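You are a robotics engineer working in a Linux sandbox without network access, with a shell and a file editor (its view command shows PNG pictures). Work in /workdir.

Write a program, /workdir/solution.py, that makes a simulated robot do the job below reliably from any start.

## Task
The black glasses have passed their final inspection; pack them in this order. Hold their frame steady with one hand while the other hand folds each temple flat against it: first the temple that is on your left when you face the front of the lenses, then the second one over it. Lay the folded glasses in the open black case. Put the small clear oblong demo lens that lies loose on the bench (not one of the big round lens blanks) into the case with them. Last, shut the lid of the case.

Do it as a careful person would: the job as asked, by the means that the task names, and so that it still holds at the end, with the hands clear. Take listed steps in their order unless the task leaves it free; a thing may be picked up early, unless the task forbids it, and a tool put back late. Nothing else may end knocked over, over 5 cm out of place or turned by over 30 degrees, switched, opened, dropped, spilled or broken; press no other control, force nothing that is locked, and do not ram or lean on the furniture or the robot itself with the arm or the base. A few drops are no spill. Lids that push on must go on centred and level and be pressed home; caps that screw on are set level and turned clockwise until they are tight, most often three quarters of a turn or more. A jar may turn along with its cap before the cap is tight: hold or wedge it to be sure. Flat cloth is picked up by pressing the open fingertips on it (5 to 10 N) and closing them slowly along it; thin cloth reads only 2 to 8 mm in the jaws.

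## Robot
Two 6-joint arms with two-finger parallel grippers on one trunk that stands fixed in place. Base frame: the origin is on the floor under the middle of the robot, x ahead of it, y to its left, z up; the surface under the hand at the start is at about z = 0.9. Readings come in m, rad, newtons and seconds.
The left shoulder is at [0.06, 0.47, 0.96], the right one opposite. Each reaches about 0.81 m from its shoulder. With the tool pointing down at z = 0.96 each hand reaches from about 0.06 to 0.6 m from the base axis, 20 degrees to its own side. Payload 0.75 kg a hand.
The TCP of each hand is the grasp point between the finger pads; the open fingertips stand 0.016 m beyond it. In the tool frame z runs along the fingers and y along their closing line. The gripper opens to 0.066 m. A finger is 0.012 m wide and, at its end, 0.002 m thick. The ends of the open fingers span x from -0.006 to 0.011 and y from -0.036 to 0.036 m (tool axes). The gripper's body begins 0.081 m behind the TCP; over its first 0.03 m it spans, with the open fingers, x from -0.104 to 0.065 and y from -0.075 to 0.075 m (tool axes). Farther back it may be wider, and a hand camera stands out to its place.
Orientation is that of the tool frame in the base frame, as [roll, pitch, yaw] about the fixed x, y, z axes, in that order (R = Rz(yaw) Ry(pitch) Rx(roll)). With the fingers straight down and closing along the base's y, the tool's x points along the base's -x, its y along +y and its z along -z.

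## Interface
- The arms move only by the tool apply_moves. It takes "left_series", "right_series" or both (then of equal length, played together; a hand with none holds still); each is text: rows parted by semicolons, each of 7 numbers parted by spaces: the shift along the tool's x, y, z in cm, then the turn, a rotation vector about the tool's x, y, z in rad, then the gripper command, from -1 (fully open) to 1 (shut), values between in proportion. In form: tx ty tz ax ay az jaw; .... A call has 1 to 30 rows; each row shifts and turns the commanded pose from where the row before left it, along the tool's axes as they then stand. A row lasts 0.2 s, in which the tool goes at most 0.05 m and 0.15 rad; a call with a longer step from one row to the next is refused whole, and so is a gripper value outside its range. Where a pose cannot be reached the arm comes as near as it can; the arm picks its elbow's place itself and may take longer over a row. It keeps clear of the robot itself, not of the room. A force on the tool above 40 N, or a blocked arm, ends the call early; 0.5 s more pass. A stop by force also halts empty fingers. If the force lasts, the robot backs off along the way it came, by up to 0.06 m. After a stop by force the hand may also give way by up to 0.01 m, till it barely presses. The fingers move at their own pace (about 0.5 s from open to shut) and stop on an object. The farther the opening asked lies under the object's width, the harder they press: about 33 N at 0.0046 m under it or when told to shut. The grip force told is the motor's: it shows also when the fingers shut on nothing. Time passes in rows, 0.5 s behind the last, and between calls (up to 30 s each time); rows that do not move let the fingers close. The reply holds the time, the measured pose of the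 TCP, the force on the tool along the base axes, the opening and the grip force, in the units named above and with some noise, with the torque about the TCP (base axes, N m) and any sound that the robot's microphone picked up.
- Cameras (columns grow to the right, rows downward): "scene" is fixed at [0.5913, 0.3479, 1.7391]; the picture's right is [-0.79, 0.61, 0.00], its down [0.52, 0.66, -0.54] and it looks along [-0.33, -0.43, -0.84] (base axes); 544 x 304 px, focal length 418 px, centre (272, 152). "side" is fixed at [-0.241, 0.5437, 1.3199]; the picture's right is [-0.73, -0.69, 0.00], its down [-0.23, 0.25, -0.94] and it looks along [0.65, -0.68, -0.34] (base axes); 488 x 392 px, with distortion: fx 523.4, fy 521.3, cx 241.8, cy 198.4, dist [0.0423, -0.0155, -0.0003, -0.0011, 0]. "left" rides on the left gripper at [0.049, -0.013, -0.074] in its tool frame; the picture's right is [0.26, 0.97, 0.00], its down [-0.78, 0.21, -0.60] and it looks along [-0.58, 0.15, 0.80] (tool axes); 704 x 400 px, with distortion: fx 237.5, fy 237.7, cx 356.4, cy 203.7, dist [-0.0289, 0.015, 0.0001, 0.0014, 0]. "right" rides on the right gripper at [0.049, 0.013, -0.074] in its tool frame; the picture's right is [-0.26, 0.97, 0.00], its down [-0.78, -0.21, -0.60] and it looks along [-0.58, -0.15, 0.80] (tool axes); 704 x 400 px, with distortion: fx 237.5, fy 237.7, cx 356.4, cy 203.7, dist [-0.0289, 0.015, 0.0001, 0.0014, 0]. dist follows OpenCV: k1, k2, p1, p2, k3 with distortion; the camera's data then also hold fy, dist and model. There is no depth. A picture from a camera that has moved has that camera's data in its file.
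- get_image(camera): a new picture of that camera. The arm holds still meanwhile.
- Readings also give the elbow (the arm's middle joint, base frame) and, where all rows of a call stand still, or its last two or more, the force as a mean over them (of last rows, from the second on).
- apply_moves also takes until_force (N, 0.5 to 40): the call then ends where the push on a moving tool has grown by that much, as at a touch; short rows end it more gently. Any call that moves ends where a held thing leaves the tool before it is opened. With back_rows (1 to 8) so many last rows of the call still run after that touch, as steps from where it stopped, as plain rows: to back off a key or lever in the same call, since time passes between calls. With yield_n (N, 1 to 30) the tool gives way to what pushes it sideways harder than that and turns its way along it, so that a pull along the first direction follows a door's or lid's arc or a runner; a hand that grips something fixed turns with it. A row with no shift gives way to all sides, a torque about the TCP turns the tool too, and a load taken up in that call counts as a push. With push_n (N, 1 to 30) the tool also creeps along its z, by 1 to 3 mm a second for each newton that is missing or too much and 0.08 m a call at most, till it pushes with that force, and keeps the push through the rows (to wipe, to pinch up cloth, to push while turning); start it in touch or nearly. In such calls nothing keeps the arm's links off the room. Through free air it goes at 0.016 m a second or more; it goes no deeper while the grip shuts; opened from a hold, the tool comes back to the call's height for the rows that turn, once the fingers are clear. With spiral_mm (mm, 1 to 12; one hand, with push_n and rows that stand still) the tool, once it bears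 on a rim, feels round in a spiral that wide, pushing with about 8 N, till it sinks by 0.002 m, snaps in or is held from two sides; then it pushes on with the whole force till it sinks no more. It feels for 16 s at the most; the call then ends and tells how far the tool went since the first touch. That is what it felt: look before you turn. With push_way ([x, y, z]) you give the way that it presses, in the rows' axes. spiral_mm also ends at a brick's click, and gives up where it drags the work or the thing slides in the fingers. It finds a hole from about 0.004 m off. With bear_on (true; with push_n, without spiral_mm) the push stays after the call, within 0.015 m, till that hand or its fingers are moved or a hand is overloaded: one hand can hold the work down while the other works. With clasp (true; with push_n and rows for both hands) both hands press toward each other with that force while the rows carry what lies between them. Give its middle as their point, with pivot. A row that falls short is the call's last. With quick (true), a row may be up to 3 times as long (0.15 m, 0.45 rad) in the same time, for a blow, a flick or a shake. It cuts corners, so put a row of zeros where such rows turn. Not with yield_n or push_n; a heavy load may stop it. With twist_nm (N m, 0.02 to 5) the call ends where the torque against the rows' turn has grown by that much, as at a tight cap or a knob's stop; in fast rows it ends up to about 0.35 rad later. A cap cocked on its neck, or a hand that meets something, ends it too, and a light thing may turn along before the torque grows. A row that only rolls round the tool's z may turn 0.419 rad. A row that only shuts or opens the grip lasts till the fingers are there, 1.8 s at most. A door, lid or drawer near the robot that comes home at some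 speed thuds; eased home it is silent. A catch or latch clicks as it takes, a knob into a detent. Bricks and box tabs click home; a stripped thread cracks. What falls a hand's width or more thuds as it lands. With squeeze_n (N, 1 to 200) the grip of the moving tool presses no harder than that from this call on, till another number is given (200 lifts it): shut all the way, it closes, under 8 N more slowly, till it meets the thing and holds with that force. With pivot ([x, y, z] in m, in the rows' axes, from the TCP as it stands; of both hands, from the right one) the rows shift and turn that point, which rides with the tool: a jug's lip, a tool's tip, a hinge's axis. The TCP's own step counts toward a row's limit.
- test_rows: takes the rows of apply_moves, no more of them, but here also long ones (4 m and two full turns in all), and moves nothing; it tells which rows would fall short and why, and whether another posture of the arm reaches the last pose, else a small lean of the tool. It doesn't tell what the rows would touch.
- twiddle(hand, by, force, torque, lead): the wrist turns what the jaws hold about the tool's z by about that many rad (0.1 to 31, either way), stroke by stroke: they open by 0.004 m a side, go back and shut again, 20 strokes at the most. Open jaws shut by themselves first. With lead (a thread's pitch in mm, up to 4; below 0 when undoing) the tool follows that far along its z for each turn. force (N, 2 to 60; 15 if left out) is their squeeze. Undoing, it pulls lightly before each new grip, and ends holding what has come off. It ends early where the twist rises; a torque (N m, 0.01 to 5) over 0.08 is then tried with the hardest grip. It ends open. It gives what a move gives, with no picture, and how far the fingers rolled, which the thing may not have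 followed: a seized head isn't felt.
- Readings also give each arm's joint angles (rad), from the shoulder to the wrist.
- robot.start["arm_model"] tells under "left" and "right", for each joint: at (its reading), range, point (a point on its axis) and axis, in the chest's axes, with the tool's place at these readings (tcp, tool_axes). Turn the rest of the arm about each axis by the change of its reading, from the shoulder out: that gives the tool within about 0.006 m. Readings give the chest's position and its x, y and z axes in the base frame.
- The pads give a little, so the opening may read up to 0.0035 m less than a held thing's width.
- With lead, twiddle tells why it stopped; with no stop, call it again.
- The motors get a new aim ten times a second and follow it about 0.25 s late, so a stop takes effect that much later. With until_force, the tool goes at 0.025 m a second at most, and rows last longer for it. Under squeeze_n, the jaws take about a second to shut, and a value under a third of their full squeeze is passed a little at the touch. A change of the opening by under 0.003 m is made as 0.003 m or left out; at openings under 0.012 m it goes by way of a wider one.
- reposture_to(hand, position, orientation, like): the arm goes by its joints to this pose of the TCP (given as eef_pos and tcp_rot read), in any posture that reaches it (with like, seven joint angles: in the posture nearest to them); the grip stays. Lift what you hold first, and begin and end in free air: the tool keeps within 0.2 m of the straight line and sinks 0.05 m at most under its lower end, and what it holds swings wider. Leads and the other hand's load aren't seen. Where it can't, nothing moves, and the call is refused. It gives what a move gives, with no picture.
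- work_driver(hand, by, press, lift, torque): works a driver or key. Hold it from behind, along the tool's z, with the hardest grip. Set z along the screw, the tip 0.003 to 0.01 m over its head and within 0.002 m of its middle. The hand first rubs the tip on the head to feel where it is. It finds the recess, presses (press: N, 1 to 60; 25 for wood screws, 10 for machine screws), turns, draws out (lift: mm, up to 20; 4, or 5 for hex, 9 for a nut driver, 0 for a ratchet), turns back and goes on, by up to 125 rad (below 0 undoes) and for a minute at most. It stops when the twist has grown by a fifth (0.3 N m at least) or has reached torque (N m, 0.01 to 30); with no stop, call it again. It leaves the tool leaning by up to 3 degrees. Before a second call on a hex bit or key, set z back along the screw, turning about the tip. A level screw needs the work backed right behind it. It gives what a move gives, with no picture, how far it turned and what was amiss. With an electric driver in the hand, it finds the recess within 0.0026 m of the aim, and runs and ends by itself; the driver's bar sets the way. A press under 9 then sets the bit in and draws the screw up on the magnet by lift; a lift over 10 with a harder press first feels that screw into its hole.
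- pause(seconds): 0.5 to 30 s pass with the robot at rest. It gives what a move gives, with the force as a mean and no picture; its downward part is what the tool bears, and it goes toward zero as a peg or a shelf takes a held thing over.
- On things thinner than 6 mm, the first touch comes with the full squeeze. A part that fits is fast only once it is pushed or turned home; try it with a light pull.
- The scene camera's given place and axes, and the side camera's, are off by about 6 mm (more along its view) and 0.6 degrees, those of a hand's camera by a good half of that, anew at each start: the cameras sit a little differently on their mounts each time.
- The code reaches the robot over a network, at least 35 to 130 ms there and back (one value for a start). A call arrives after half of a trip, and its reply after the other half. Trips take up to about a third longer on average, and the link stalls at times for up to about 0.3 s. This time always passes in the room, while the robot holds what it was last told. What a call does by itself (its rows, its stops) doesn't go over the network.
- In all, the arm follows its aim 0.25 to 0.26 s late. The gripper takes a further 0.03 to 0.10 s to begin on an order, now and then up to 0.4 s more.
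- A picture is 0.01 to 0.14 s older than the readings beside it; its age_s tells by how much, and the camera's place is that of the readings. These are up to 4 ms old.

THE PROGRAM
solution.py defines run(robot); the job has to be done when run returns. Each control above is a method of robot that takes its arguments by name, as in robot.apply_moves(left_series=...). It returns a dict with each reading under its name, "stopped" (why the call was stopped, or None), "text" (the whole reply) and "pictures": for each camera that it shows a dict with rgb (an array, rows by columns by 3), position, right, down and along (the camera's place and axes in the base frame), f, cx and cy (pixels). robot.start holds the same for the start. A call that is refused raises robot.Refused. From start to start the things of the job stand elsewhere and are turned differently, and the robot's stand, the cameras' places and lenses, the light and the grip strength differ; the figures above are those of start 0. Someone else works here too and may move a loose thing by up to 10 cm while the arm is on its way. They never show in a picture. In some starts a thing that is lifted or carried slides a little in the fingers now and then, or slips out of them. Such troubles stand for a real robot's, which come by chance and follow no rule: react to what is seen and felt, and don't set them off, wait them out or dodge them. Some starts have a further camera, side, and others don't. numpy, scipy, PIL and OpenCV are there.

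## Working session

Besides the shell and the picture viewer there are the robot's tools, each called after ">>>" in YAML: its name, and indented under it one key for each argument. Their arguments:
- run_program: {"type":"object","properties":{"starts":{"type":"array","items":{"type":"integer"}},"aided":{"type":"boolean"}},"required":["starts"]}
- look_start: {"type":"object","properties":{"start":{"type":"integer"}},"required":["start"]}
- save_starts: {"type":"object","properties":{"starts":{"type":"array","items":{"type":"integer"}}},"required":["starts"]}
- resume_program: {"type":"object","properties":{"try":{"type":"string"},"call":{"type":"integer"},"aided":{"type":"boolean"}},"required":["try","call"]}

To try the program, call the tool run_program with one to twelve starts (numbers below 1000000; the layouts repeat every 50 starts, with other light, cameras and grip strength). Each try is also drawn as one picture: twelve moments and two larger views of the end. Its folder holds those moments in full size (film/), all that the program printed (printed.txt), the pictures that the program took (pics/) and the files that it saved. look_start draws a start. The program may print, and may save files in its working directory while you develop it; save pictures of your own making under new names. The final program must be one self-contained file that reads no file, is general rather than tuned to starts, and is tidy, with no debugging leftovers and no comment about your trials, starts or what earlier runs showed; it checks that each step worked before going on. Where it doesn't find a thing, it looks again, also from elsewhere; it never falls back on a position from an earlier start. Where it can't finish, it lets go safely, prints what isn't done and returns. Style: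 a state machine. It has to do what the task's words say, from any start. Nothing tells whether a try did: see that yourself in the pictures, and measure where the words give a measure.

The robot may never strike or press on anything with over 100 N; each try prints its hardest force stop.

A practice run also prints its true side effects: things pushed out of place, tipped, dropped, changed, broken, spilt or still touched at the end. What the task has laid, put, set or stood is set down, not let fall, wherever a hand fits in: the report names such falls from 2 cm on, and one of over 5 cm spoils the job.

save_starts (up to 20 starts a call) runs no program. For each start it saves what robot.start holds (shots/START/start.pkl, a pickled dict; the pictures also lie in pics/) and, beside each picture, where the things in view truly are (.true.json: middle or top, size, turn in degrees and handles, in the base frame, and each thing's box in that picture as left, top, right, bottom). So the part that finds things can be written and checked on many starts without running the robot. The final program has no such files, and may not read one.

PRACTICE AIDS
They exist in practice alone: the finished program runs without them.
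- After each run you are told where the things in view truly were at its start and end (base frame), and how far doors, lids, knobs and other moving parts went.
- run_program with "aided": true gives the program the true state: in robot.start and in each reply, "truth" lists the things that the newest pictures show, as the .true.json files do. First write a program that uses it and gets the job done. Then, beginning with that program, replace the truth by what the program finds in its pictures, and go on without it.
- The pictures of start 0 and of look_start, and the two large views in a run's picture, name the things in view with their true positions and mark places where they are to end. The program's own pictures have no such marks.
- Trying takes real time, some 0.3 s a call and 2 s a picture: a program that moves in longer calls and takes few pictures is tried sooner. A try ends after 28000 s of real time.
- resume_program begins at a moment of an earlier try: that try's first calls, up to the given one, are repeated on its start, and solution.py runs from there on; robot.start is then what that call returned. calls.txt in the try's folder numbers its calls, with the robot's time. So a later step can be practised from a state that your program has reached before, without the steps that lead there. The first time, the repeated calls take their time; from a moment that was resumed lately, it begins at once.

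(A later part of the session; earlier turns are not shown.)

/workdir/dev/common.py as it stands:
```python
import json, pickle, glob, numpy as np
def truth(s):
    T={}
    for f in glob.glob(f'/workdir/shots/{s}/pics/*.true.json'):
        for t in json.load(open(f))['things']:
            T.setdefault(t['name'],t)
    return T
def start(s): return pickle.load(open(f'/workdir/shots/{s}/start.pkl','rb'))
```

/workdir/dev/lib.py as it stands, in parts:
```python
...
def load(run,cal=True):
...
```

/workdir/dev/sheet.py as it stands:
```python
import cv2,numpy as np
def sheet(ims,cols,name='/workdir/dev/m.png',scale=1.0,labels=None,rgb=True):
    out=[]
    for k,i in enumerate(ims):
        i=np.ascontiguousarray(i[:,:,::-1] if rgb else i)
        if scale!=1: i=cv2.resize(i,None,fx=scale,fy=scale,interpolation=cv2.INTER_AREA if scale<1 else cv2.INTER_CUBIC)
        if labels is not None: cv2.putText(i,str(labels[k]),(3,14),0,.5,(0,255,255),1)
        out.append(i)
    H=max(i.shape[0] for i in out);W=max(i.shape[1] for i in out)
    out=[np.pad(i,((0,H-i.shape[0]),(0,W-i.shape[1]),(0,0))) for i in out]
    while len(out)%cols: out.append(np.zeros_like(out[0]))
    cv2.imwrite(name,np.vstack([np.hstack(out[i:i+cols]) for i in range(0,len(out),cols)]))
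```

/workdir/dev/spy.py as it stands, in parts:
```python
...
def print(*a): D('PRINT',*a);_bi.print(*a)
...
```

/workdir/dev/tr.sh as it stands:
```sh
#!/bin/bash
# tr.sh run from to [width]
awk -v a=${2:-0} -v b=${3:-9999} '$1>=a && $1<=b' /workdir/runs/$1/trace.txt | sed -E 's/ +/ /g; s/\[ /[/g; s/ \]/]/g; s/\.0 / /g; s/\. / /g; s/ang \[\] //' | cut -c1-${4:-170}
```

>>> run_program:
  starts: [1,2,3,4]
  aided: true

```text
start 1: the program ran to its end; ended at 282 s after 192 calls; force stops 0; side effects: none; picture: runs/017_start1/film.png
truly, at the start (base frame, m): glasses middle [0.39, -0.067, 0.918], turned -120.0 degrees; left temple middle [0.487, -0.042, 0.907], turned to 0.0 degrees (shut 0.0, open 89.0); right temple middle [0.417, -0.163, 0.907], turned to 0.0 degrees (shut 0.0, open 89.0); black glasses case top [0.469, 0.257, 0.903], turned 142.0 degrees; demo lens middle [0.471, -0.276, 0.902], turned -161.0 degrees; glasses case middle [0.468, 0.256, 0.915], turned 142.0 degrees; black case lid middle [0.422, 0.196, 0.946], turned to 138.0 degrees (shut 0.0, open 138.0); spray button middle [0.67, 0.114, 0.982], slid to -0.0 (shut 0.0, open 0.005)
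truly, at the end (base frame, m): glasses middle [0.482, 0.259, 0.921], turned 137.0 degrees; left temple middle [0.476, 0.25, 0.91], turned to 89.0 degrees (shut 0.0, open 89.0); right temple middle [0.47, 0.25, 0.91], turned to 85.1 degrees (shut 0.0, open 89.0); black glasses case top [0.473, 0.252, 0.903], turned 137.0 degrees; demo lens middle [0.461, 0.239, 0.91], turned 140.0 degrees; glasses case middle [0.472, 0.25, 0.915], turned 137.0 degrees; black case lid middle [0.473, 0.251, 0.944], turned to 0.2 degrees (shut 0.0, open 138.0); lens cloth middle [0.462, -0.575, 0.901], its own corners [[0.45, -0.501, 0.903], [0.398, -0.615, 0.902], [0.473, -0.647, 0.903], [0.523, -0.534, 0.9]], 97% lying open; order card middle [0.641, -0.467, 1.148], turned -89.0 degrees; used lens block middle [0.534, -0.605, 0.904], turned -90.0 degrees
truly, parts that move: left temple turns from 0 (shut) to 89 (open) degrees: 0 at the start, 0 to 89 on the way, 89 at the end; right temple turns from 0 (shut) to 89 (open) degrees: 0 at the start, 0 to 85.2 on the way, 85.1 at the end; black case lid turns from 0 (shut) to 138 (open) degrees: 138 at the start, 0.2 to 138 on the way, 0.2 at the end; spray button slides from 0 (shut) to 5 (open) mm: -0 at the start, -0 to -0 on the way, -0 at the end; pliers handle turns from 0 (shut) to 30 (open) degrees: 0 at the start, 0 to 0 on the way, 0 at the end
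The glasses and the lens are packed.

start 2: the program ran to its end; ended at 289 s after 186 calls; force stops 0; side effects: case was pushed out of place; picture: runs/017_start2/film.png
truly, at the start (base frame, m): glasses middle [0.389, -0.043, 0.918], turned 88.0 degrees; left temple middle [0.315, -0.111, 0.907], turned to 0.0 degrees (shut 0.0, open 89.0); right temple middle [0.32, 0.029, 0.907], turned to 0.0 degrees (shut 0.0, open 89.0); black glasses case top [0.454, 0.134, 0.903], turned 48.0 degrees; demo lens middle [0.346, -0.166, 0.902], turned 147.0 degrees; glasses case middle [0.453, 0.135, 0.915], turned 48.0 degrees; black case lid middle [0.396, 0.185, 0.946], turned to 138.0 degrees (shut 0.0, open 138.0); spray button middle [0.57, 0.114, 0.982], slid to -0.0 (shut 0.0, open 0.005); lens spray middle [0.57, 0.114, 0.938], turned -90.0 degrees; lens envelope middle [0.547, -0.07, 0.9], turned -92.0 degrees; lens envelope middle [0.548, 0.022, 0.9], turned -92.0 degrees; lid middle [0.656, 0.05, 1.037], turned -82.0 degrees; precision screwdriver middle [0.609, 0.072, 0.904], turned -29.0 degrees
truly, at the end (base frame, m): glasses middle [0.503, 0.115, 0.921], turned -122.0 degrees; left temple middle [0.513, 0.111, 0.91], turned to 89.0 degrees (shut 0.0, open 89.0); right temple middle [0.514, 0.105, 0.91], turned to 85.2 degrees (shut 0.0, open 89.0); black glasses case top [0.516, 0.111, 0.903], turned 59.0 degrees; demo lens middle [0.525, 0.1, 0.911], turned -120.0 degrees; glasses case middle [0.515, 0.112, 0.915], turned 59.0 degrees; black case lid middle [0.452, 0.15, 0.95], turned to 131.2 degrees (shut 0.0, open 138.0); lens cloth middle [0.362, -0.575, 0.901], its own corners [[0.35, -0.501, 0.903], [0.298, -0.615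, 0.902], [0.373, -0.647, 0.903], [0.422, -0.534, 0.9]], 97% lying open; order card middle [0.541, -0.467, 1.148], turned -89.0 degrees; paper towel middle [0.467, 0.64, 0.902], its own corners [[0.383, 0.753, 0.904], [0.374, 0.535, 0.901], [0.551, 0.527, 0.9], [0.56, 0.746, 0.9]], 100% lying open; spray button middle [0.576, 0.11, 0.982], slid to -0.0 (shut 0.0, open 0.005); lens spray middle [0.576, 0.11, 0.938], turned -93.0 degrees
truly, parts that move: left temple turns from 0 (shut) to 89 (open) degrees: 0 at the start, 0 to 89 on the way, 89 at the end; right temple turns from 0 (shut) to 89 (open) degrees: 0 at the start, 0 to 85.3 on the way, 85.2 at the end; black case lid turns from 0 (shut) to 138 (open) degrees: 138 at the start, 119.5 to 138 on the way, 131.2 at the end; spray button slides from 0 (shut) to 5 (open) mm: -0 at the start, -0 to -0 on the way, -0 at the end; pliers handle turns from 0 (shut) to 30 (open) degrees: 0 at the start, 0 to 0 on the way, 0 at the end
RELAY: the demo lens has been moved
SHUT_LID: the case is not where it was
RAISE_LID: there is no clear grip on the lid
RAISE_LID: there is no clear grip on the lid
RAISE_LID: there is no clear grip on the lid
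RAISE_LID: there is no clear grip on the lid
RAISE_LID: there is no clear grip on the lid
RAISE_LID: there is no clear grip on the lid
RAISE_LID: there is no clear grip on the lid
Not done: shutting the lid.

start 3: the program ran to its end; ended at 340 s after 242 calls; force stops 2, the hardest at 40 N; side effects: case was pushed out of place; picture: runs/017_start3/film.png
truly, at the start (base frame, m): glasses middle [0.335, -0.118, 0.918], turned -91.0 degrees; left temple middle [0.407, -0.049, 0.907], turned to 0.0 degrees (shut 0.0, open 89.0); right temple middle [0.405, -0.189, 0.907], turned to 0.0 degrees (shut 0.0, open 89.0); black glasses case top [0.357, 0.168, 0.903], turned 47.0 degrees; demo lens middle [0.354, -0.31, 0.902], turned -144.0 degrees; glasses case middle [0.356, 0.169, 0.915], turned 47.0 degrees; black case lid middle [0.3, 0.221, 0.946], turned to 138.0 degrees (shut 0.0, open 138.0); spray button middle [0.57, 0.014, 0.982], slid to -0.0 (shut 0.0, open 0.005); lens spray middle [0.57, 0.014, 0.938], turned -90.0 degrees; lens envelope middle [0.548, -0.078, 0.9], turned -92.0 degrees; lens envelope middle [0.547, -0.17, 0.9], turned -92.0 degrees; lid middle [0.656, -0.05, 1.037], turned -82.0 degrees; precision screwdriver middle [0.609, -0.028, 0.904], turned -29.0 degrees
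truly, at the end (base frame, m): glasses middle [0.423, 0.106, 0.921], turned 47.0 degrees; left temple middle [0.414, 0.112, 0.91], turned to 89.0 degrees (shut 0.0, open 89.0); right temple middle [0.413, 0.118, 0.91], turned to 85.1 degrees (shut 0.0, open 89.0); black glasses case top [0.417, 0.115, 0.903], turned 49.0 degrees; demo lens middle [0.402, 0.126, 0.91], turned -131.0 degrees; glasses case middle [0.416, 0.116, 0.915], turned 49.0 degrees; black case lid middle [0.416, 0.116, 0.944], turned to 0.2 degrees (shut 0.0, open 138.0); paper towel middle [0.467, 0.54, 0.902], its own corners [[0.383, 0.653, 0.904], [0.374, 0.435, 0.901], [0.551, 0.427, 0.9], [0.56, 0.646, 0.9]], 100% lying open; order card middle [0.541, -0.567, 1.148], turned -89.0 degrees; lens cloth middle [0.362, -0.675, 0.901], its own corners [[0.35, -0.601, 0.903], [0.298, -0.715, 0.902], [0.373, -0.747, 0.903], [0.422, -0.634, 0.9]], 97% lying open; lens envelope middle [0.547, -0.17, 0.9], turned -92.0 degrees; edger window middle [0.621, 0.547, 1.207], slid to -0.0 (shut 0.0, open 0.2); backing strip middle [0.634, -0.296, 0.9], turned -94.0 degrees
truly, parts that move: left temple turns from 0 (shut) to 89 (open) degrees: 0 at the start, 0 to 89 on the way, 89 at the end; right temple turns from 0 (shut) to 89 (open) degrees: 0 at the start, 0 to 85.2 on the way, 85.1 at the end; black case lid turns from 0 (shut) to 138 (open) degrees: 138 at the start, 0.2 to 138 on the way, 0.2 at the end; spray button slides from 0 (shut) to 5 (open) mm: -0 at the start, -0 to -0 on the way, -0 at the end; pliers handle turns from 0 (shut) to 30 (open) degrees: 0 at the start, 0 to 0 on the way, 0 at the end; edger window slides from 0 (shut) to 200 (open) mm: -0 at the start, -0 to -0 on the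 way, -0 at the end
RELAY: a move was cut short: stopped in row 8 (right hand): the held thing left the tool; the commanded pose is now the measured one
RECOVER: the demo lens slipped out of the fingers
TAKE_LENS: a move was cut short: stopped in row 2 (left hand): the force on the tool passed its limit at 40 N (the readings are from after the stop); the commanded pose is now the measured one
TAKE_LENS: a move was cut short: stopped in row 1 (left hand): the force on the tool passed its limit at 40 N (the readings are from after the stop); the commanded pose is now the measured one
SHUT_LID: the case is not where it was
The glasses and the lens are packed.

start 4: the program ran to its end; ended at 109 s after 73 calls; force stops 7, the hardest at 40 N; side effects: none; picture: runs/017_start4/film.png
truly, at the start (base frame, m): glasses middle [0.364, -0.103, 0.918], turned -48.0 degrees; left temple middle [0.37, -0.004, 0.907], turned to 0.0 degrees (shut 0.0, open 89.0); right temple middle [0.464, -0.108, 0.907], turned to 0.0 degrees (shut 0.0, open 89.0); black glasses case top [0.39, 0.138, 0.903], turned -89.0 degrees; demo lens middle [0.427, -0.267, 0.902], turned -18.0 degrees; glasses case middle [0.392, 0.138, 0.915], turned -89.0 degrees; black case lid middle [0.467, 0.139, 0.946], turned to 138.0 degrees (shut 0.0, open 138.0); spray button middle [0.62, 0.064, 0.982], slid to -0.0 (shut 0.0, open 0.005); lens envelope middle [0.597, -0.12, 0.9], turned -92.0 degrees; lens envelope middle [0.598, -0.028, 0.9], turned -92.0 degrees; lens spray middle [0.62, 0.064, 0.938], turned -90.0 degrees
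truly, at the end (base frame, m): glasses middle [0.408, -0.001, 0.918], turned -159.0 degrees; left temple middle [0.499, -0.042, 0.907], turned to 0.2 degrees (shut 0.0, open 89.0); right temple middle [0.369, -0.093, 0.907], turned to 0.2 degrees (shut 0.0, open 89.0); black glasses case top [0.39, 0.138, 0.903], turned -89.0 degrees; demo lens middle [0.427, -0.267, 0.902], turned -18.0 degrees; glasses case middle [0.392, 0.138, 0.915], turned -89.0 degrees; black case lid middle [0.467, 0.139, 0.946], turned to 138.0 degrees (shut 0.0, open 138.0); lens cloth middle [0.412, -0.625, 0.901], its own corners [[0.4, -0.551, 0.903], [0.348, -0.665, 0.902], [0.423, -0.697, 0.903], [0.472, -0.584, 0.9]], 97% lying open; order card middle [0.591, -0.517, 1.148], turned -89.0 degrees; paper towel middle [0.517, 0.59, 0.902], its own corners [[0.433, 0.703, 0.904], [0.424, 0.485, 0.901], [0.601, 0.477, 0.9], [0.61, 0.696, 0.9]], 100% lying open; used lens block middle [0.484, -0.655, 0.904], turned -90.0 degrees
truly, parts that move: left temple turns from 0 (shut) to 89 (open) degrees: 0 at the start, 0 to 0.2 on the way, 0.2 at the end; right temple turns from 0 (shut) to 89 (open) degrees: 0 at the start, 0 to 0.2 on the way, 0.2 at the end; black case lid turns from 0 (shut) to 138 (open) degrees: 138 at the start, 138 to 138 on the way, 138 at the end; spray button slides from 0 (shut) to 5 (open) mm: -0 at the start, -0 to -0 on the way, -0 at the end; pliers handle turns from 0 (shut) to 30 (open) degrees: 0 at the start, 0 to 0 on the way, 0 at the end
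TAKE_GLASSES: a move was cut short: stopped in row 2 (left hand): the force on the tool passed its limit at 40 N (the readings are from after the stop); the commanded pose is now the measured one
TAKE_GLASSES: a move was cut short: stopped in row 3 (left hand): the force on the tool passed its limit at 40 N (the readings are from after the stop); the commanded pose is now the measured one
TAKE_GLASSES: a move was cut short: stopped in row 2 (left hand): the force on the tool passed its limit at 40 N (the readings are from after the stop); the commanded pose is now the measured one
TAKE_GLASSES: a move was cut short: stopped in row 2 (left hand): the force on the tool passed its limit at 40 N (the readings are from after the stop); the commanded pose is now the measured one
TAKE_GLASSES: a move was cut short: stopped in row 3 (left hand): the force on the tool passed its limit at 40 N (the readings are from after the stop); the commanded pose is now the measured one
TAKE_GLASSES: a move was cut short: stopped in row 2 (left hand): the force on the tool passed its limit at 40 N (the readings are from after the stop); the commanded pose is now the measured one
TAKE_GLASSES: a move was cut short: stopped in row 3 (left hand): the force on the tool passed its limit at 40 N (the readings are from after the stop); the commanded pose is now the measured one
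Not done: folding and packing the glasses, packing the demo lens, shutting the lid.
```

```bash
cd /workdir/dev; ./tr.sh 017_start2 150 186 200| grep -v ' load ' | head -16; echo; ./tr.sh 017_start3 85 242 200 | grep -v ' load \|PRINT' | grep -A40 -m1 TAKE_LENS | grep -v 'track Lens\|packed' | head -34; ./tr.sh 017_start3 200 242 200 | tail -14
```

```text
 154 239 grasp left 0.0033
 163 252 lid Case [448 152.8 913.2] rot [0.3 -0.1 58.4] ang [97.8] sup 0.42/333
 163 252 SHUT_LID cpu 22 | sses [437 154 921] y-124 t0 l 89 r 85.2 lens [458 138 911] y-121 t20 case [448 151 915] y58 t0 b 119.5
 165 256 track Case [448 152.8 913.2] rot [0.3 -0.1 58.4] ang [97.8] sup 0.42/333 newest 0.34/81
 167 257 track Case [448.5 153.8 913.7] rot [0.3 -0.2 58.4] ang [97.6] sup 0.41/143 newest 0.39/60
 178 273 lose Case [448.5 153.8 913.7] rot [0.3 -0.2 58.4] ang [97.6] sup 0.41/143 is not where it was
 178 273 PRINT SHUT_LID: the case is not where it was
 178 273 RECOVER cpu 23 | sses [503 115 921] y-122 t0 l 89 r 85.2 lens [525 100 911] y-120 t19 case [515 112 915] y59 t0 b 131.2
 184 279 found Case [516 115.1 912.] rot [0.5 0.2 59.6] ang [132.9] sup 0.61/345
 184 279 RAISE_LID cpu 24 | sses [503 115 921] y-122 t0 l 89 r 85.2 lens [525 100 911] y-120 t19 case [515 112 915] y59 t0 b 131.2
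 184 279 PRINT RAISE_LID: there is no clear grip on the lid
 184 279 RECOVER cpu 24 | sses [503 115 921] y-122 t0 l 89 r 85.2 lens [525 100 911] y-120 t19 case [515 112 915] y59 t0 b 131.2
 184 279 RAISE_LID cpu 24 | sses [503 115 921] y-122 t0 l 89 r 85.2 lens [525 100 911] y-120 t19 case [515 112 915] y59 t0 b 131.2
 184 279 PRINT RAISE_LID: there is no clear grip on the lid
 184 279 RECOVER cpu 24 | sses [503 115 921] y-122 t0 l 89 r 85.2 lens [525 100 911] y-120 t19 case [515 112 915] y59 t0 b 131.2
 184 279 RAISE_LID cpu 24 | sses [503 115 921] y-122 t0 l 89 r 85.2 lens [525 100 911] y-120 t19 case [515 112 915] y59 t0 b 131.2

 105 171 TAKE_LENS cpu 19 | sses [364 157 921] y46 t0 l 88.9 r 85.1 lens [354 -310 902] y-144 t0 case [356 169 915] y47 t0 b 138.0
 105 171 RELAY cpu 20 | sses [364 157 921] y46 t0 l 88.9 r 85.1 lens [354 -310 902] y-144 t0 case [356 169 915] y47 t0 b 138.0
 114 186 grasp right 0.0311
 117 190 STOPPED stopped in row 8 (right hand): the held thing left the tool; the commanded pose is now the measured one
 117 190 RECOVER cpu 20 | sses [364 157 921] y46 t0 l 88.9 r 85.1 lens [389 -133 902] y-149 t0 case [356 169 915] y47 t0 b 138.0
 118 190 lose Lens [386.3 -86.9 979.7] rot [0.2 -1.7 38.8] sup 0.00/0 slipped out of the fingers
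 118 190 RECOVER cpu 20 | sses [364 157 921] y46 t0 l 88.9 r 85.1 lens [389 -133 902] y-149 t0 case [356 169 915] y47 t0 b 138.0
 124 196 found Lens [395.6 -128.6 903.6] rot [0.1 -0 30.7] sup 0.79/240
 124 196 TAKE_LENS cpu 20 | sses [364 157 921] y46 t0 l 88.9 r 85.1 lens [389 -133 902] y-149 t0 case [356 169 915] y47 t0 b 138.0
 133 210 STOPPED stopped in row 2 (left hand): the force on the tool passed its limit at 40 N (the readings are from after the stop); the commanded pose is now the measured one
 133 210 RECOVER cpu 20 | sses [364 157 921] y46 t0 l 88.9 r 85.1 lens [389 -133 902] y-149 t0 case [356 169 915] y47 t0 b 138.0
 134 211 TAKE_LENS cpu 20 | sses [364 157 921] y46 t0 l 88.9 r 85.1 lens [389 -133 902] y-149 t0 case [356 169 915] y47 t0 b 138.0
 145 221 STOPPED stopped in row 1 (left hand): the force on the tool passed its limit at 40 N (the readings are from after the stop); the commanded pose is now the measured one
 145 221 RECOVER cpu 20 | sses [364 157 921] y46 t0 l 88.9 r 85.1 lens [389 -133 902] y-149 t0 case [356 169 915] y47 t0 b 138.0
 146 222 TAKE_LENS cpu 20 | sses [364 157 921] y46 t0 l 88.9 r 85.1 lens [389 -133 902] y-149 t0 case [356 169 915] y47 t0 b 138.0
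 154 230 grasp left 0.0510
 156 232 STOW_LENS cpu 20 | sses [364 157 921] y46 t0 l 88.9 r 85.1 lens [383 -119 928] y-149 t0 case [356 169 915] y47 t0 b 138.0
 160 236 track Case [361.3 171.7 915.1] rot [-0 0.3 47.4] ang [138.6] sup 0.65/321 newest 0.58/181
 162 238 track Case [361.1 172.1 915.] rot [0.2 0.1 47.4] ang [138.4] sup 0.60/140 newest 0.60/140
 165 241 track Case [360.8 172.3 915.6] rot [0.8 -0.3 47.5] ang [139.4] sup 0.60/251 newest 0.56/111
 174 251 track Case [361 171.8 914.9] rot [0.2 0.1 47.2] ang [138.8] sup 0.60/316 newest 0.60/171
 174 251 RAISE_LID cpu 21 | sses [364 157 921] y46 t0 l 88.9 r 85.1 lens [347 176 911] y-132 t21 case [356 169 915] y47 t0 b 138.0
 176 253 track Case [359.8 173 916.7] rot [0.3 -0.3 47.4] ang [138.] sup 0.59/96 newest 0.59/96
 180 256 track Case [360.3 172.2 915.7] rot [-0.1 -0 47.2] ang [138.2] sup 0.58/166 newest 0.57/69
 184 263 grasp left 0.0042
 193 278 lid Case [363.8 173.7 915.5] rot [-0 -0 48.9] ang [107.7] sup 0.66/404
 193 278 SHUT_LID cpu 21 | sses [367 159 921] y48 t0 l 89 r 85.1 lens [347 180 910] y-129 t18 case [358 171 915] y49 t0 b 106.2
 195 282 track Case [362.3 173.9 914.4] rot [0.2 0.1 48.6] ang [108.1] sup 0.47/94 newest 0.47/94
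 197 284 track Case [361.6 174 915.3] rot [-0.1 0.2 48.5] ang [107.3] sup 0.56/155 newest 0.72/61
 206 297 lose Case [361.6 174 915.3] rot [-0.1 0.2 48.5] ang [107.3] sup 0.56/155 is not where it was
 206 297 RECOVER cpu 22 | sses [422 107 921] y47 t0 l 89 r 85.1 lens [402 127 910] y-131 t18 case [416 116 915] y48 t0 b 96.1
 206 297 lose Case [361.6 174 915.3] rot [-0.1 0.2 48.5] ang [107.3] sup 0.56/155 is not where it was
 206 297 PRINT SHUT_LID: the case is not where it was
 206 297 RECOVER cpu 22 | sses [422 107 921] y47 t0 l 89 r 85.1 lens [402 127 910] y-131 t18 case [416 116 915] y48 t0 b 96.1
 224 315 found Case [419.4 119 915.4] rot [-0.4 -0.2 48.5] ang [96.9] sup 0.72/329
 224 315 SHUT_LID cpu 26 | sses [422 107 921] y47 t0 l 89 r 85.1 lens [402 127 910] y-131 t18 case [416 116 915] y48 t0 b 96.1
 226 319 track Case [420.7 120.1 913.7] rot [-0.3 -0.3 48.8] ang [96.1] sup 0.68/61 newest 0.68/61
 230 322 track Case [421.1 120.4 913.2] rot [-0.3 -0.4 48.7] ang [96.2] sup 0.74/111 newest 0.73/48
 234 331 heard: click
 241 337 lid Case [420.1 119.9 913.3] rot [-0.3 -0.4 48.8] ang [0.] sup 0.00/0
 241 337 FINISH cpu 26 | sses [423 106 921] y47 t0 l 89 r 85.1 lens [402 126 910] y-131 t18 case [416 116 915] y49 t0 b 0.2
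 242 340 PRINT The glasses and the lens are packed.
 242 340 END real 417 s, cpu 26 s | sses [423 106 921] y47 t0 l 89 r 85.1 lens [402 126 910] y-131 t18 case [416 116 915] y49 t0 b 0.2
```

```bash
cd /workdir/dev; ./tr.sh 017_start4 55 62 | head; python3 - <<'E'
from lib import *
for run in('017_start4','017_start3'):
  L=pickle.load(open(f'../runs/{run}/log.pkl','rb'));k=[i for i,l in enumerate(L['log']) if 'passed' in str(l[3].get('stopped'))][0]
  for l in L['log'][k-3:k+3]:
    if l[1]=='apply_moves': r=l[3];print(l[0],{k:v.count(';')+1 for k,v in l[2].items() if 'series' in k},r['left_eef_pos'],r['left_joint angles'],r['left_force'],str(r['stopped'])[:20])
E
```

```text
 56 83 track Glasses [408.1 -3.5 918.9] rot [0.5 -0.3 -159.] ang [0.4 -0.1] sup 0.62/198 newest 0.57/97
 58 86 STOPPED stopped in row 2 (left hand): the force on the tool passed its limit at 40 N (the readings are from after the stop); the commanded pose is now the measured
 58 86 PRINT TAKE_GLASSES: a move was cut short: stopped in row 2 (left hand): the force on the tool passed its limit at 40 N (the readings are from after the stop); the 
 58 86 RECOVER cpu 18 | sses [408 -1 918] y-159 t0 l 0.2 r 0.2 lens [427 -267 902] y-18 t0 case [392 138 915] y-89 t0 b 138.0
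 59 88 TAKE_GLASSES cpu 18 | sses [408 -1 918] y-159 t0 l 0.2 r 0.2 lens [427 -267 902] y-18 t0 case [392 138 915] y-89 t0 b 138.0
 61 90 track Glasses [408 -3.3 919.1] rot [0.2 -0.1 -158.9] ang [0.6 0.1] sup 0.62/105 newest 0.62/105
48 {'left_series': 4} [0.3575, -0.0189, 0.9613] [1.175, 0.883, 0.0, 0.564, -0.449, 1.691, -1.553] [-9.1, 19.5, -1.9] None
49 {'left_series': 2} [0.3632, -0.0218, 0.9565] [1.171, 0.916, 0.0, 0.52, -0.459, 1.693, -1.564] [-0.9, -2.1, 4.3] None
50 {'left_series': 2} [0.3602, -0.0191, 0.9518] [1.171, 0.902, 0.0, 0.559, -0.447, 1.686, -1.562] [-1.3, 3.1, -0.1] stopped in row 2 (le
51 {'left_series': 4} [0.3542, -0.021, 0.965] [1.187, 0.852, 0.0, 0.614, -0.463, 1.655, -1.527] [-12.9, 32.2, -9.2] stopped in row 3 (le
52 {'left_series': 4} [0.344, -0.0259, 0.9888] [1.208, 0.813, 0.0, 0.609, -0.468, 1.658, -1.506] [5.5, -12.4, -2.3] None
130 {'left_series': 2} [0.3801, -0.1108, 0.9422] [1.065, 0.857, 0.0, 0.696, 0.009, 1.079, 0.059] [-2.6, 2.5, -8.3] None
132 {'left_series': 4} [0.3881, -0.1217, 0.9234] [1.066, 0.956, 0.0, 0.567, -0.005, 1.108, 0.073] [-16.0, 31.1, -5.2] None
133 {'left_series': 2} [0.3853, -0.1218, 0.9188] [1.066, 0.948, 0.0, 0.602, 0.009, 1.086, 0.073] [3.5, -6.6, 1.7] stopped in row 2 (le
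134 {'left_series': 4} [0.3818, -0.1116, 0.938] [1.066, 0.871, 0.0, 0.682, -0.003, 1.084, 0.065] [17.5, -31.7, 1.1] None
135 {'left_series': 4} [0.3651, -0.0901, 0.9844] [1.073, 0.712, 0.0, 0.822, -0.002, 1.101, 0.082] [10.2, -17.4, -0.6] None
```

```bash
cd /workdir; ls; ls dev dev/parts; wc -l dev/parts/*; ls runs | tail -5
```

```text
__pycache__
dev
pics
runs
shots
solution.py
start0
dev:
V0.pkl
V3.pkl
V8.pkl
apex.py
ba.py
cal.py
common.py
ed.py
errfit.py
fit_case.py
fit_case2.py
fit_gl.py
fit_lens.py
fitg.py
gl0.npy
gl8.npy
gp.npy
grip.py
hull.py
kin.py
lagfit.py
lib.py
m.png
m2.png
mk.sh
ortho_case.py
parts
parts_v0
probe1.py
probe2.py
probe3.py
probe4.py
probe5.py
probe6.py
probe_common.py
room.py
room0.pkl
sheet.py
spy.py
station.py
station2.py
survey_design.py
t_dbg.py
t_fit.py
t_fold.py
t_in.py
t_lidreach.py
t_map.py
t_pack.py
t_plan.py
t_search.py
t_survey.py
t_survey2.py
t_survey3.py
t_tip.py
tr.sh
vol.py

dev/parts:
p1_geometry.py
p2_arm.py
p3_camera.py
p4_room.py
p5_things.py
p6_planner.py
p7_skills.py
p8_job.py
  118 dev/parts/p1_geometry.py
  239 dev/parts/p2_arm.py
  185 dev/parts/p3_camera.py
   65 dev/parts/p4_room.py
  322 dev/parts/p5_things.py
  363 dev/parts/p6_planner.py
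  310 dev/parts/p7_skills.py
  176 dev/parts/p8_job.py
 1778 total
016_start1
017_start1
017_start2
017_start3
017_start4
```

```bash
cd /workdir/dev; cat parts/p1* parts/p2*
```

```text
"""Fold a pair of glasses, pack them and a demo lens into their case, and shut the lid.

The arms first survey the bench and calibrate themselves from those pictures. Each thing is
found by fitting its shape to the hand cameras' pictures, and is fitted again from close by
before and after it is handled. The job itself is the state machine at the end of the file.
"""
import collections
import copy
import enum
import itertools

import cv2
import numpy as np
from numpy import radians as rad
from numpy.linalg import norm
from scipy import ndimage
from scipy.interpolate import CubicSpline
from scipy.spatial import cKDTree
from scipy.spatial.transform import Rotation


class Setback(Exception):
    """A step did not work out; the state machine decides how to go on."""


# ---------------------------------------------------------------- geometry

UP = np.array([0.0, 0.0, 1.0])
DOWN = np.diag([-1.0, 1.0, -1.0])  # tool axes with the fingers straight down


def rx(a):
    c, s = np.cos(a), np.sin(a)
    return np.array([[1, 0, 0], [0, c, -s], [0, s, c]])


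def ry(a):
    c, s = np.cos(a), np.sin(a)
    return np.array([[c, 0, s], [0, 1, 0], [-s, 0, c]])


def rz(a):
    c, s = np.cos(a), np.sin(a)
    return np.array([[c, -s, 0], [s, c, 0], [0, 0, 1]])


def turn(vector):
    return cv2.Rodrigues(np.array(vector, float))[0]


def turn_of(axes):
    return Rotation.from_matrix(axes[:3, :3]).as_rotvec()


def frame(axes=np.eye(3), origin=(0, 0, 0)):
    pose = np.eye(4)
    pose[:3, :3], pose[:3, 3] = axes, origin
    return pose


def inverse(pose):
    return frame(pose[:3, :3].T, -pose[:3, :3].T @ pose[:3, 3])


def carry(pose, points):
    """Points given in a frame, in the axes that the frame itself is given in."""
    return np.asarray(points) @ pose[:3, :3].T + pose[:3, 3]


def shifted(pose, by):
    return frame(pose[:3, :3], pose[:3, 3] + by)


def backed(pose, by):
    """A tool pose drawn back along the fingers."""
    return shifted(pose, -by * pose[:3, 2])


def about(axes, point):
    """The turn by these axes round a point."""
    return frame(axes, point - axes @ point)


def apart(a, b):
    """Distance and angle between two poses."""
    return norm(a[:3, 3] - b[:3, 3]), norm(turn_of(a[:3, :3].T @ b[:3, :3]))


def straight(a, b, step, angle=0.1):
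    """Poses on the straight way from a (left out) to b."""
    distance, swing = apart(a, b)
    count = int(max(1, np.ceil(distance / step), np.ceil(swing / angle)))
    spin = turn_of(a[:3, :3].T @ b[:3, :3])
    return [frame(a[:3, :3] @ turn(spin * t), a[:3, 3] + (b[:3, 3] - a[:3, 3]) * t)
            for t in np.arange(1, count + 1) / count]


def unit(vectors):
    return vectors / np.maximum(norm(vectors, axis=-1, keepdims=True), 1e-12)


def wrap(angle):
    return (angle + np.pi) % (2 * np.pi) - np.pi


def heading(pose):
    return np.arctan2(pose[1, 0], pose[0, 0])


def curve(knots, count, closed=False):
    """Evenly spaced points on a smooth curve through knots given in millimetres."""
    knots = np.array(knots + knots[:1] if closed else knots, float) / 1000
    spline = CubicSpline(np.linspace(0, 1, len(knots)), knots,
                         bc_type="periodic" if closed else "natural")
    dense = spline(np.linspace(0, 1, 400))
    run = np.r_[0, np.cumsum(norm(np.diff(dense, axis=0), axis=1))]
    at = np.linspace(0, run[-1], count, endpoint=not closed)
    return np.column_stack([np.interp(at, run, column) for column in dense.T])


# ---------------------------------------------------------------- the arms

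UPPER_ARM, UPPER_BEND, FOREARM, HAND = np.hypot(0.3, 0.06), np.arctan2(0.06, 0.3), 0.3, 0.2
TIP = 0.0163  # the fingertips stand this far beyond the TCP
TIPS = np.array([0.003, 0, TIP])  # the point midway between them
WIDEST = 0.066
# Joint ranges used here: inside the hard limits, and away from a straight elbow or wrist.
LOWEST = np.array([-2.9, -1.6, 0.48, -1.9, 0.33, -2.93])
HIGHEST = np.array([2.9, 1.15, 2.9, 1.9, 2.1, 2.93])
FINGER_BALLS = np.array([[0.002, 0.003, 0.009, 0.007], [0.001, 0.006, -0.002, 0.011],
                         [-0.001, 0.009, -0.017, 0.016], [-0.003, 0.012, -0.035, 0.022],
                         [-0.005, 0.015, -0.056, 0.030]])
BODY_BALLS = np.array(
    [[x, y, -0.091, 0.021] for x in (-0.019, 0.011) for y in np.linspace(-0.06, 0.06, 6)]
    + [[0.05, 0.013, -0.077, 0.014], [0.05, -0.013, -0.077, 0.014], [-0.045, 0, -0.108, 0.02],
       [-0.076, 0.008, -0.103, 0.029], [-0.076, -0.008, -0.103, 0.029]]
    + [[-0.005, 0, z, 0.035] for z in (-0.125, -0.15, -0.175, -0.2)])
FINGERS = 2 * len(FINGER_BALLS)


class Arm:
    """One arm: its kinematics, its calibration, and where it is and is aimed."""

    def __init__(self, side, start):
        self.side = side
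        model = start["arm_model"][side]
        self.shoulder = np.add(start["chest position"], model["point"][1])
        self.signs = np.array([-1.0, 1, 1, -1, 1, -1]) if side == "left" else np.ones(6)
        self.zero = np.zeros(6)  # what the true joint angles have over the read ones
        self.take_readings(start)
        self.aim_here()
        self.opening = WIDEST
        self.told_mount = inverse(self.forward(self.read)) @ camera_pose(start["pictures"][side])
        self.mount = self.told_mount

    def take_readings(self, reply):
        axes = Rotation.from_euler("xyz", reply[self.side + "_tcp_rot"]).as_matrix()
        self.read = self.solve(frame(axes, reply[self.side + "_eef_pos"]),
                               np.delete(reply[self.side + "_joint angles"], 2))
        self.width = reply[self.side + "_gripper_width"]

    def aim_here(self):
        """Note that the command now lies where the arm is."""
        self.aim = self.read.copy()
        self.bias = -self.sag(self.joints)
        self.sense = np.zeros(6)  # the way that each joint last moved

    @property
    def joints(self):
        return self.read + self.zero

    @property
    def pose(self):
        return self.forward(self.joints)

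    def chain(self, joints):
        """The elbow's place, the wrist's place and the tool's pose."""
        q = joints * self.signs
        waist = rz(q[0])
        elbow = self.shoulder + (waist @ ry(q[1] + UPPER_BEND))[:, 2] * UPPER_ARM
        axes = waist @ ry(q[1] + q[2])
        wrist = elbow + axes[:, 2] * FOREARM
        axes = axes @ rz(q[3]) @ ry(q[4]) @ rz(q[5])
        return elbow, wrist, frame(axes, wrist + axes[:, 2] * HAND)

    def forward(self, joints):
        return self.chain(joints)[2]

    def solve(self, pose, near=None):
        """Joint angles for a pose; one that is too far off gives a straight elbow."""
        x, y, z = pose[:3, 3] - pose[:3, 2] * HAND - self.shoulder
        out = np.hypot(x, y)
        span = np.hypot(out, z)
        cosine = (UPPER_ARM ** 2 + span ** 2 - FOREARM ** 2) / (2 * UPPER_ARM * span)
        waist = np.arctan2(y, x)
        upper = np.arctan2(out, z) - np.arccos(min(cosine, 1.0))
        fore = np.arctan2(out - UPPER_ARM * np.sin(upper), z - UPPER_ARM * np.cos(upper))
        w = (rz(waist) @ ry(fore)).T @ pose[:3, :3]
        q = self.signs * [waist, upper - UPPER_BEND, fore - upper + UPPER_BEND,
                          np.arctan2(w[1, 2], w[0, 2]), np.arccos(np.clip(w[2, 2], -1, 1)),
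                          np.arctan2(w[2, 1], -w[2, 0])]
        return q if near is None else near + wrap(q - near)

    def in_reach(self, pose):
        """The pose, leant toward the shoulder about the fingertips as far as the reach asks."""
        tips = carry(pose, TIPS)
        axis = unit(np.cross(tips - self.shoulder, UP))
        for angle in rad(np.arange(0, 40, 2)):
            leant = about(turn(axis * angle), tips) @ pose
            if self.solve(leant)[2] > LOWEST[2] + 0.06:
                return leant
        return pose

    def balls(self, joints, width):
        """Balls (x, y, z, radius) that cover the fingers, the hand and the forearm."""
        elbow, wrist, pose = self.chain(joints)
        finger = FINGER_BALLS + [0, width / 2, 0, 0]
        hand = np.vstack([finger, finger * [1, -1, 1, 1], BODY_BALLS])
        hand[:, :3] = carry(pose, hand[:, :3])
        forearm = [[*(wrist + (elbow - wrist) * t), 0.035] for t in (0.12, 0.25, 0.4, 0.6)]
        return np.vstack([hand, forearm])

    def sag(self, joints):
        """How far the aim has to lead each joint to bear the arm's weight."""
        return rad([0, 0.78 - 3.1 * self.stretch(joints), 0, 0, 0, 0])

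    def friction(self, joints):
        """How far the aim has to lead each joint to keep it moving."""
        return rad([0.14, 0.42 + 1.57 * self.stretch(joints), 0.45, 0.26, 0.28, 0.32])

    @staticmethod
    def stretch(joints):
        return UPPER_ARM * np.sin(joints[1] + UPPER_BEND) + FOREARM * np.sin(joints[1] + joints[2])

    def aims_for(self, path):
        """Aims that make the soft joints follow a path of true joint angles."""
        aims, last = [], self.joints
        for joints in path:
            moved = np.abs(joints - last) > 0.0015
            self.sense = np.where(moved, np.sign(joints - last), self.sense)
            last = np.where(moved, joints, last)
            aims.append(joints - self.zero + self.bias + self.sag(joints)
                        + self.sense * self.friction(joints))
        return aims

    def learn_lag(self, weight):
        lag = self.aim - self.read - self.sag(self.joints) - self.sense * self.friction(self.joints)
        self.bias += weight * (lag - self.bias)

    def row(self, aim):
        """The text of the row that takes the command on to this aim."""
        step = inverse(self.forward(self.aim)) @ self.forward(aim)
        self.aim = aim
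        numbers = [*step[:3, 3] * 100, *turn_of(step), 1 - 2 * self.opening / WIDEST]
        return " ".join(f"{number:.5f}" for number in numbers)

    def swing(self, a, b, step=0.03, angle=0.11):
        """Joint angles from a (left out) to b, all joints moving evenly."""
        distance, swing = apart(self.forward(a), self.forward(b))
        count = int(max(1, np.ceil(distance / step), np.ceil(swing / angle),
                        np.ceil(np.abs(b - a).max() / (1.4 * angle))))
        return [a + (b - a) * t for t in np.arange(1, count + 1) / count]


def leeway(joints):
    """How far the nearest joint is from the end of its range."""
    return min((joints - LOWEST).min(), (HIGHEST - joints).min())


def gap(balls, others):
    """The least distance between two sets of balls."""
    between = norm(balls[:, None, :3] - others[None, :, :3], axis=2)
    return (between - balls[:, None, 3] - others[None, :, 3]).min()


class Body:
    """The robot: moves its arms and takes pictures."""

    def __init__(self, robot):
        self.robot = robot
        self.left, self.right = Arm("left", robot.start), Arm("right", robot.start)
        self.arms = (self.left, self.right)
        self.clicked = False  # whether a catch has been heard

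    def other(self, arm):
        return self.right if arm is self.left else self.left

    def send(self, aims, rest=0, **options):
        """Lead each arm's command through its list of aims, and then hold still for some rows."""
        steps = {arm: [] for arm in aims}
        for arm, targets in aims.items():
            for a, b in zip([arm.aim] + targets, targets):
                steps[arm] += arm.swing(a, b, 0.046, 0.14)
        count = max(len(row) for row in steps.values()) + rest
        for first in range(0, count, 30):
            numbers = range(first, min(count, first + 30))
            series = {arm.side + "_series": ";".join(arm.row(row[min(k, len(row) - 1)]) for k in numbers)
                      for arm, row in steps.items()}
            reply = self.robot.apply_moves(**series, **options)
            self.clicked |= "heard: click" in reply["text"]
            for arm in self.arms:
                arm.take_readings(reply)
            if reply["stopped"] or any(np.abs(arm.aim - arm.read).max() > 0.12 for arm in aims):
                for arm in aims:
                    arm.aim_here()
                raise Setback(f"a move was cut short: {reply['stopped']}")

    def follow(self, paths, free=True, rest=1):
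        """Move arms along paths of true joint angles; free tells that they end in free air."""
        self.send({arm: arm.aims_for(path) for arm, path in paths.items()}, rest)
        if free:
            for arm in paths:
                arm.learn_lag(0.6)

    def settle(self, arm, joints, within):
        """Work off what friction has left between the hand and where it should be."""
        goal = arm.forward(joints)
        before = None
        for _ in range(5):
            distance, angle = apart(arm.pose, goal)
            if distance + 0.02 * angle < within:
                break
            error = joints - arm.joints
            off = np.abs(error) * [0.5, 0.5, 0.35, 0.2, 0.2, 0.03] > 0.3 * within
            back = off & (np.sign(error) != arm.sense)
            stuck = np.zeros(6) if before is None else np.abs(arm.read - before) < 0.2 * np.abs(error)
            slack = np.sign(error) * arm.friction(joints) * np.where(back, 1.7, 0.15 * stuck)
            arm.sense = np.where(off, np.sign(error), arm.sense)
            before = arm.read
            self.send({arm: [arm.aim + off * (error + slack)]}, rest=1)
        arm.learn_lag(0.6)

    def glide(self, arm, poses, step=0.02, within=None, free=True):
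        """Take the tool through poses in straight lines."""
        way = []
        for a, b in zip([arm.pose] + poses, poses):
            way += straight(a, b, step, 5 * step)
        path = [arm.solve(pose) for pose in way]
        if min(leeway(joints) for joints in path) < -0.09:
            raise Setback(f"the {arm.side} arm cannot go that way")
        self.follow({arm: path}, free)
        if within:
            self.settle(arm, path[-1], within)

    def jaws(self, arm, opening, squeeze=200):
        """Open or shut the fingers and wait till they stand."""
        arm.opening = min(opening, WIDEST)
        for _ in range(4):
            before = arm.width
            self.send({arm: [arm.aim]}, rest=1, squeeze_n=squeeze)
            if min(abs(arm.width - before), abs(arm.width - arm.opening)) < 0.001:
                break

    def look(self, arm):
        picture = self.robot.get_image(camera=arm.side)["pictures"][arm.side]
        arm.read = arm.solve(camera_pose(picture) @ inverse(arm.told_mount), arm.read)
        return View(picture, arm, self.other(arm))
```

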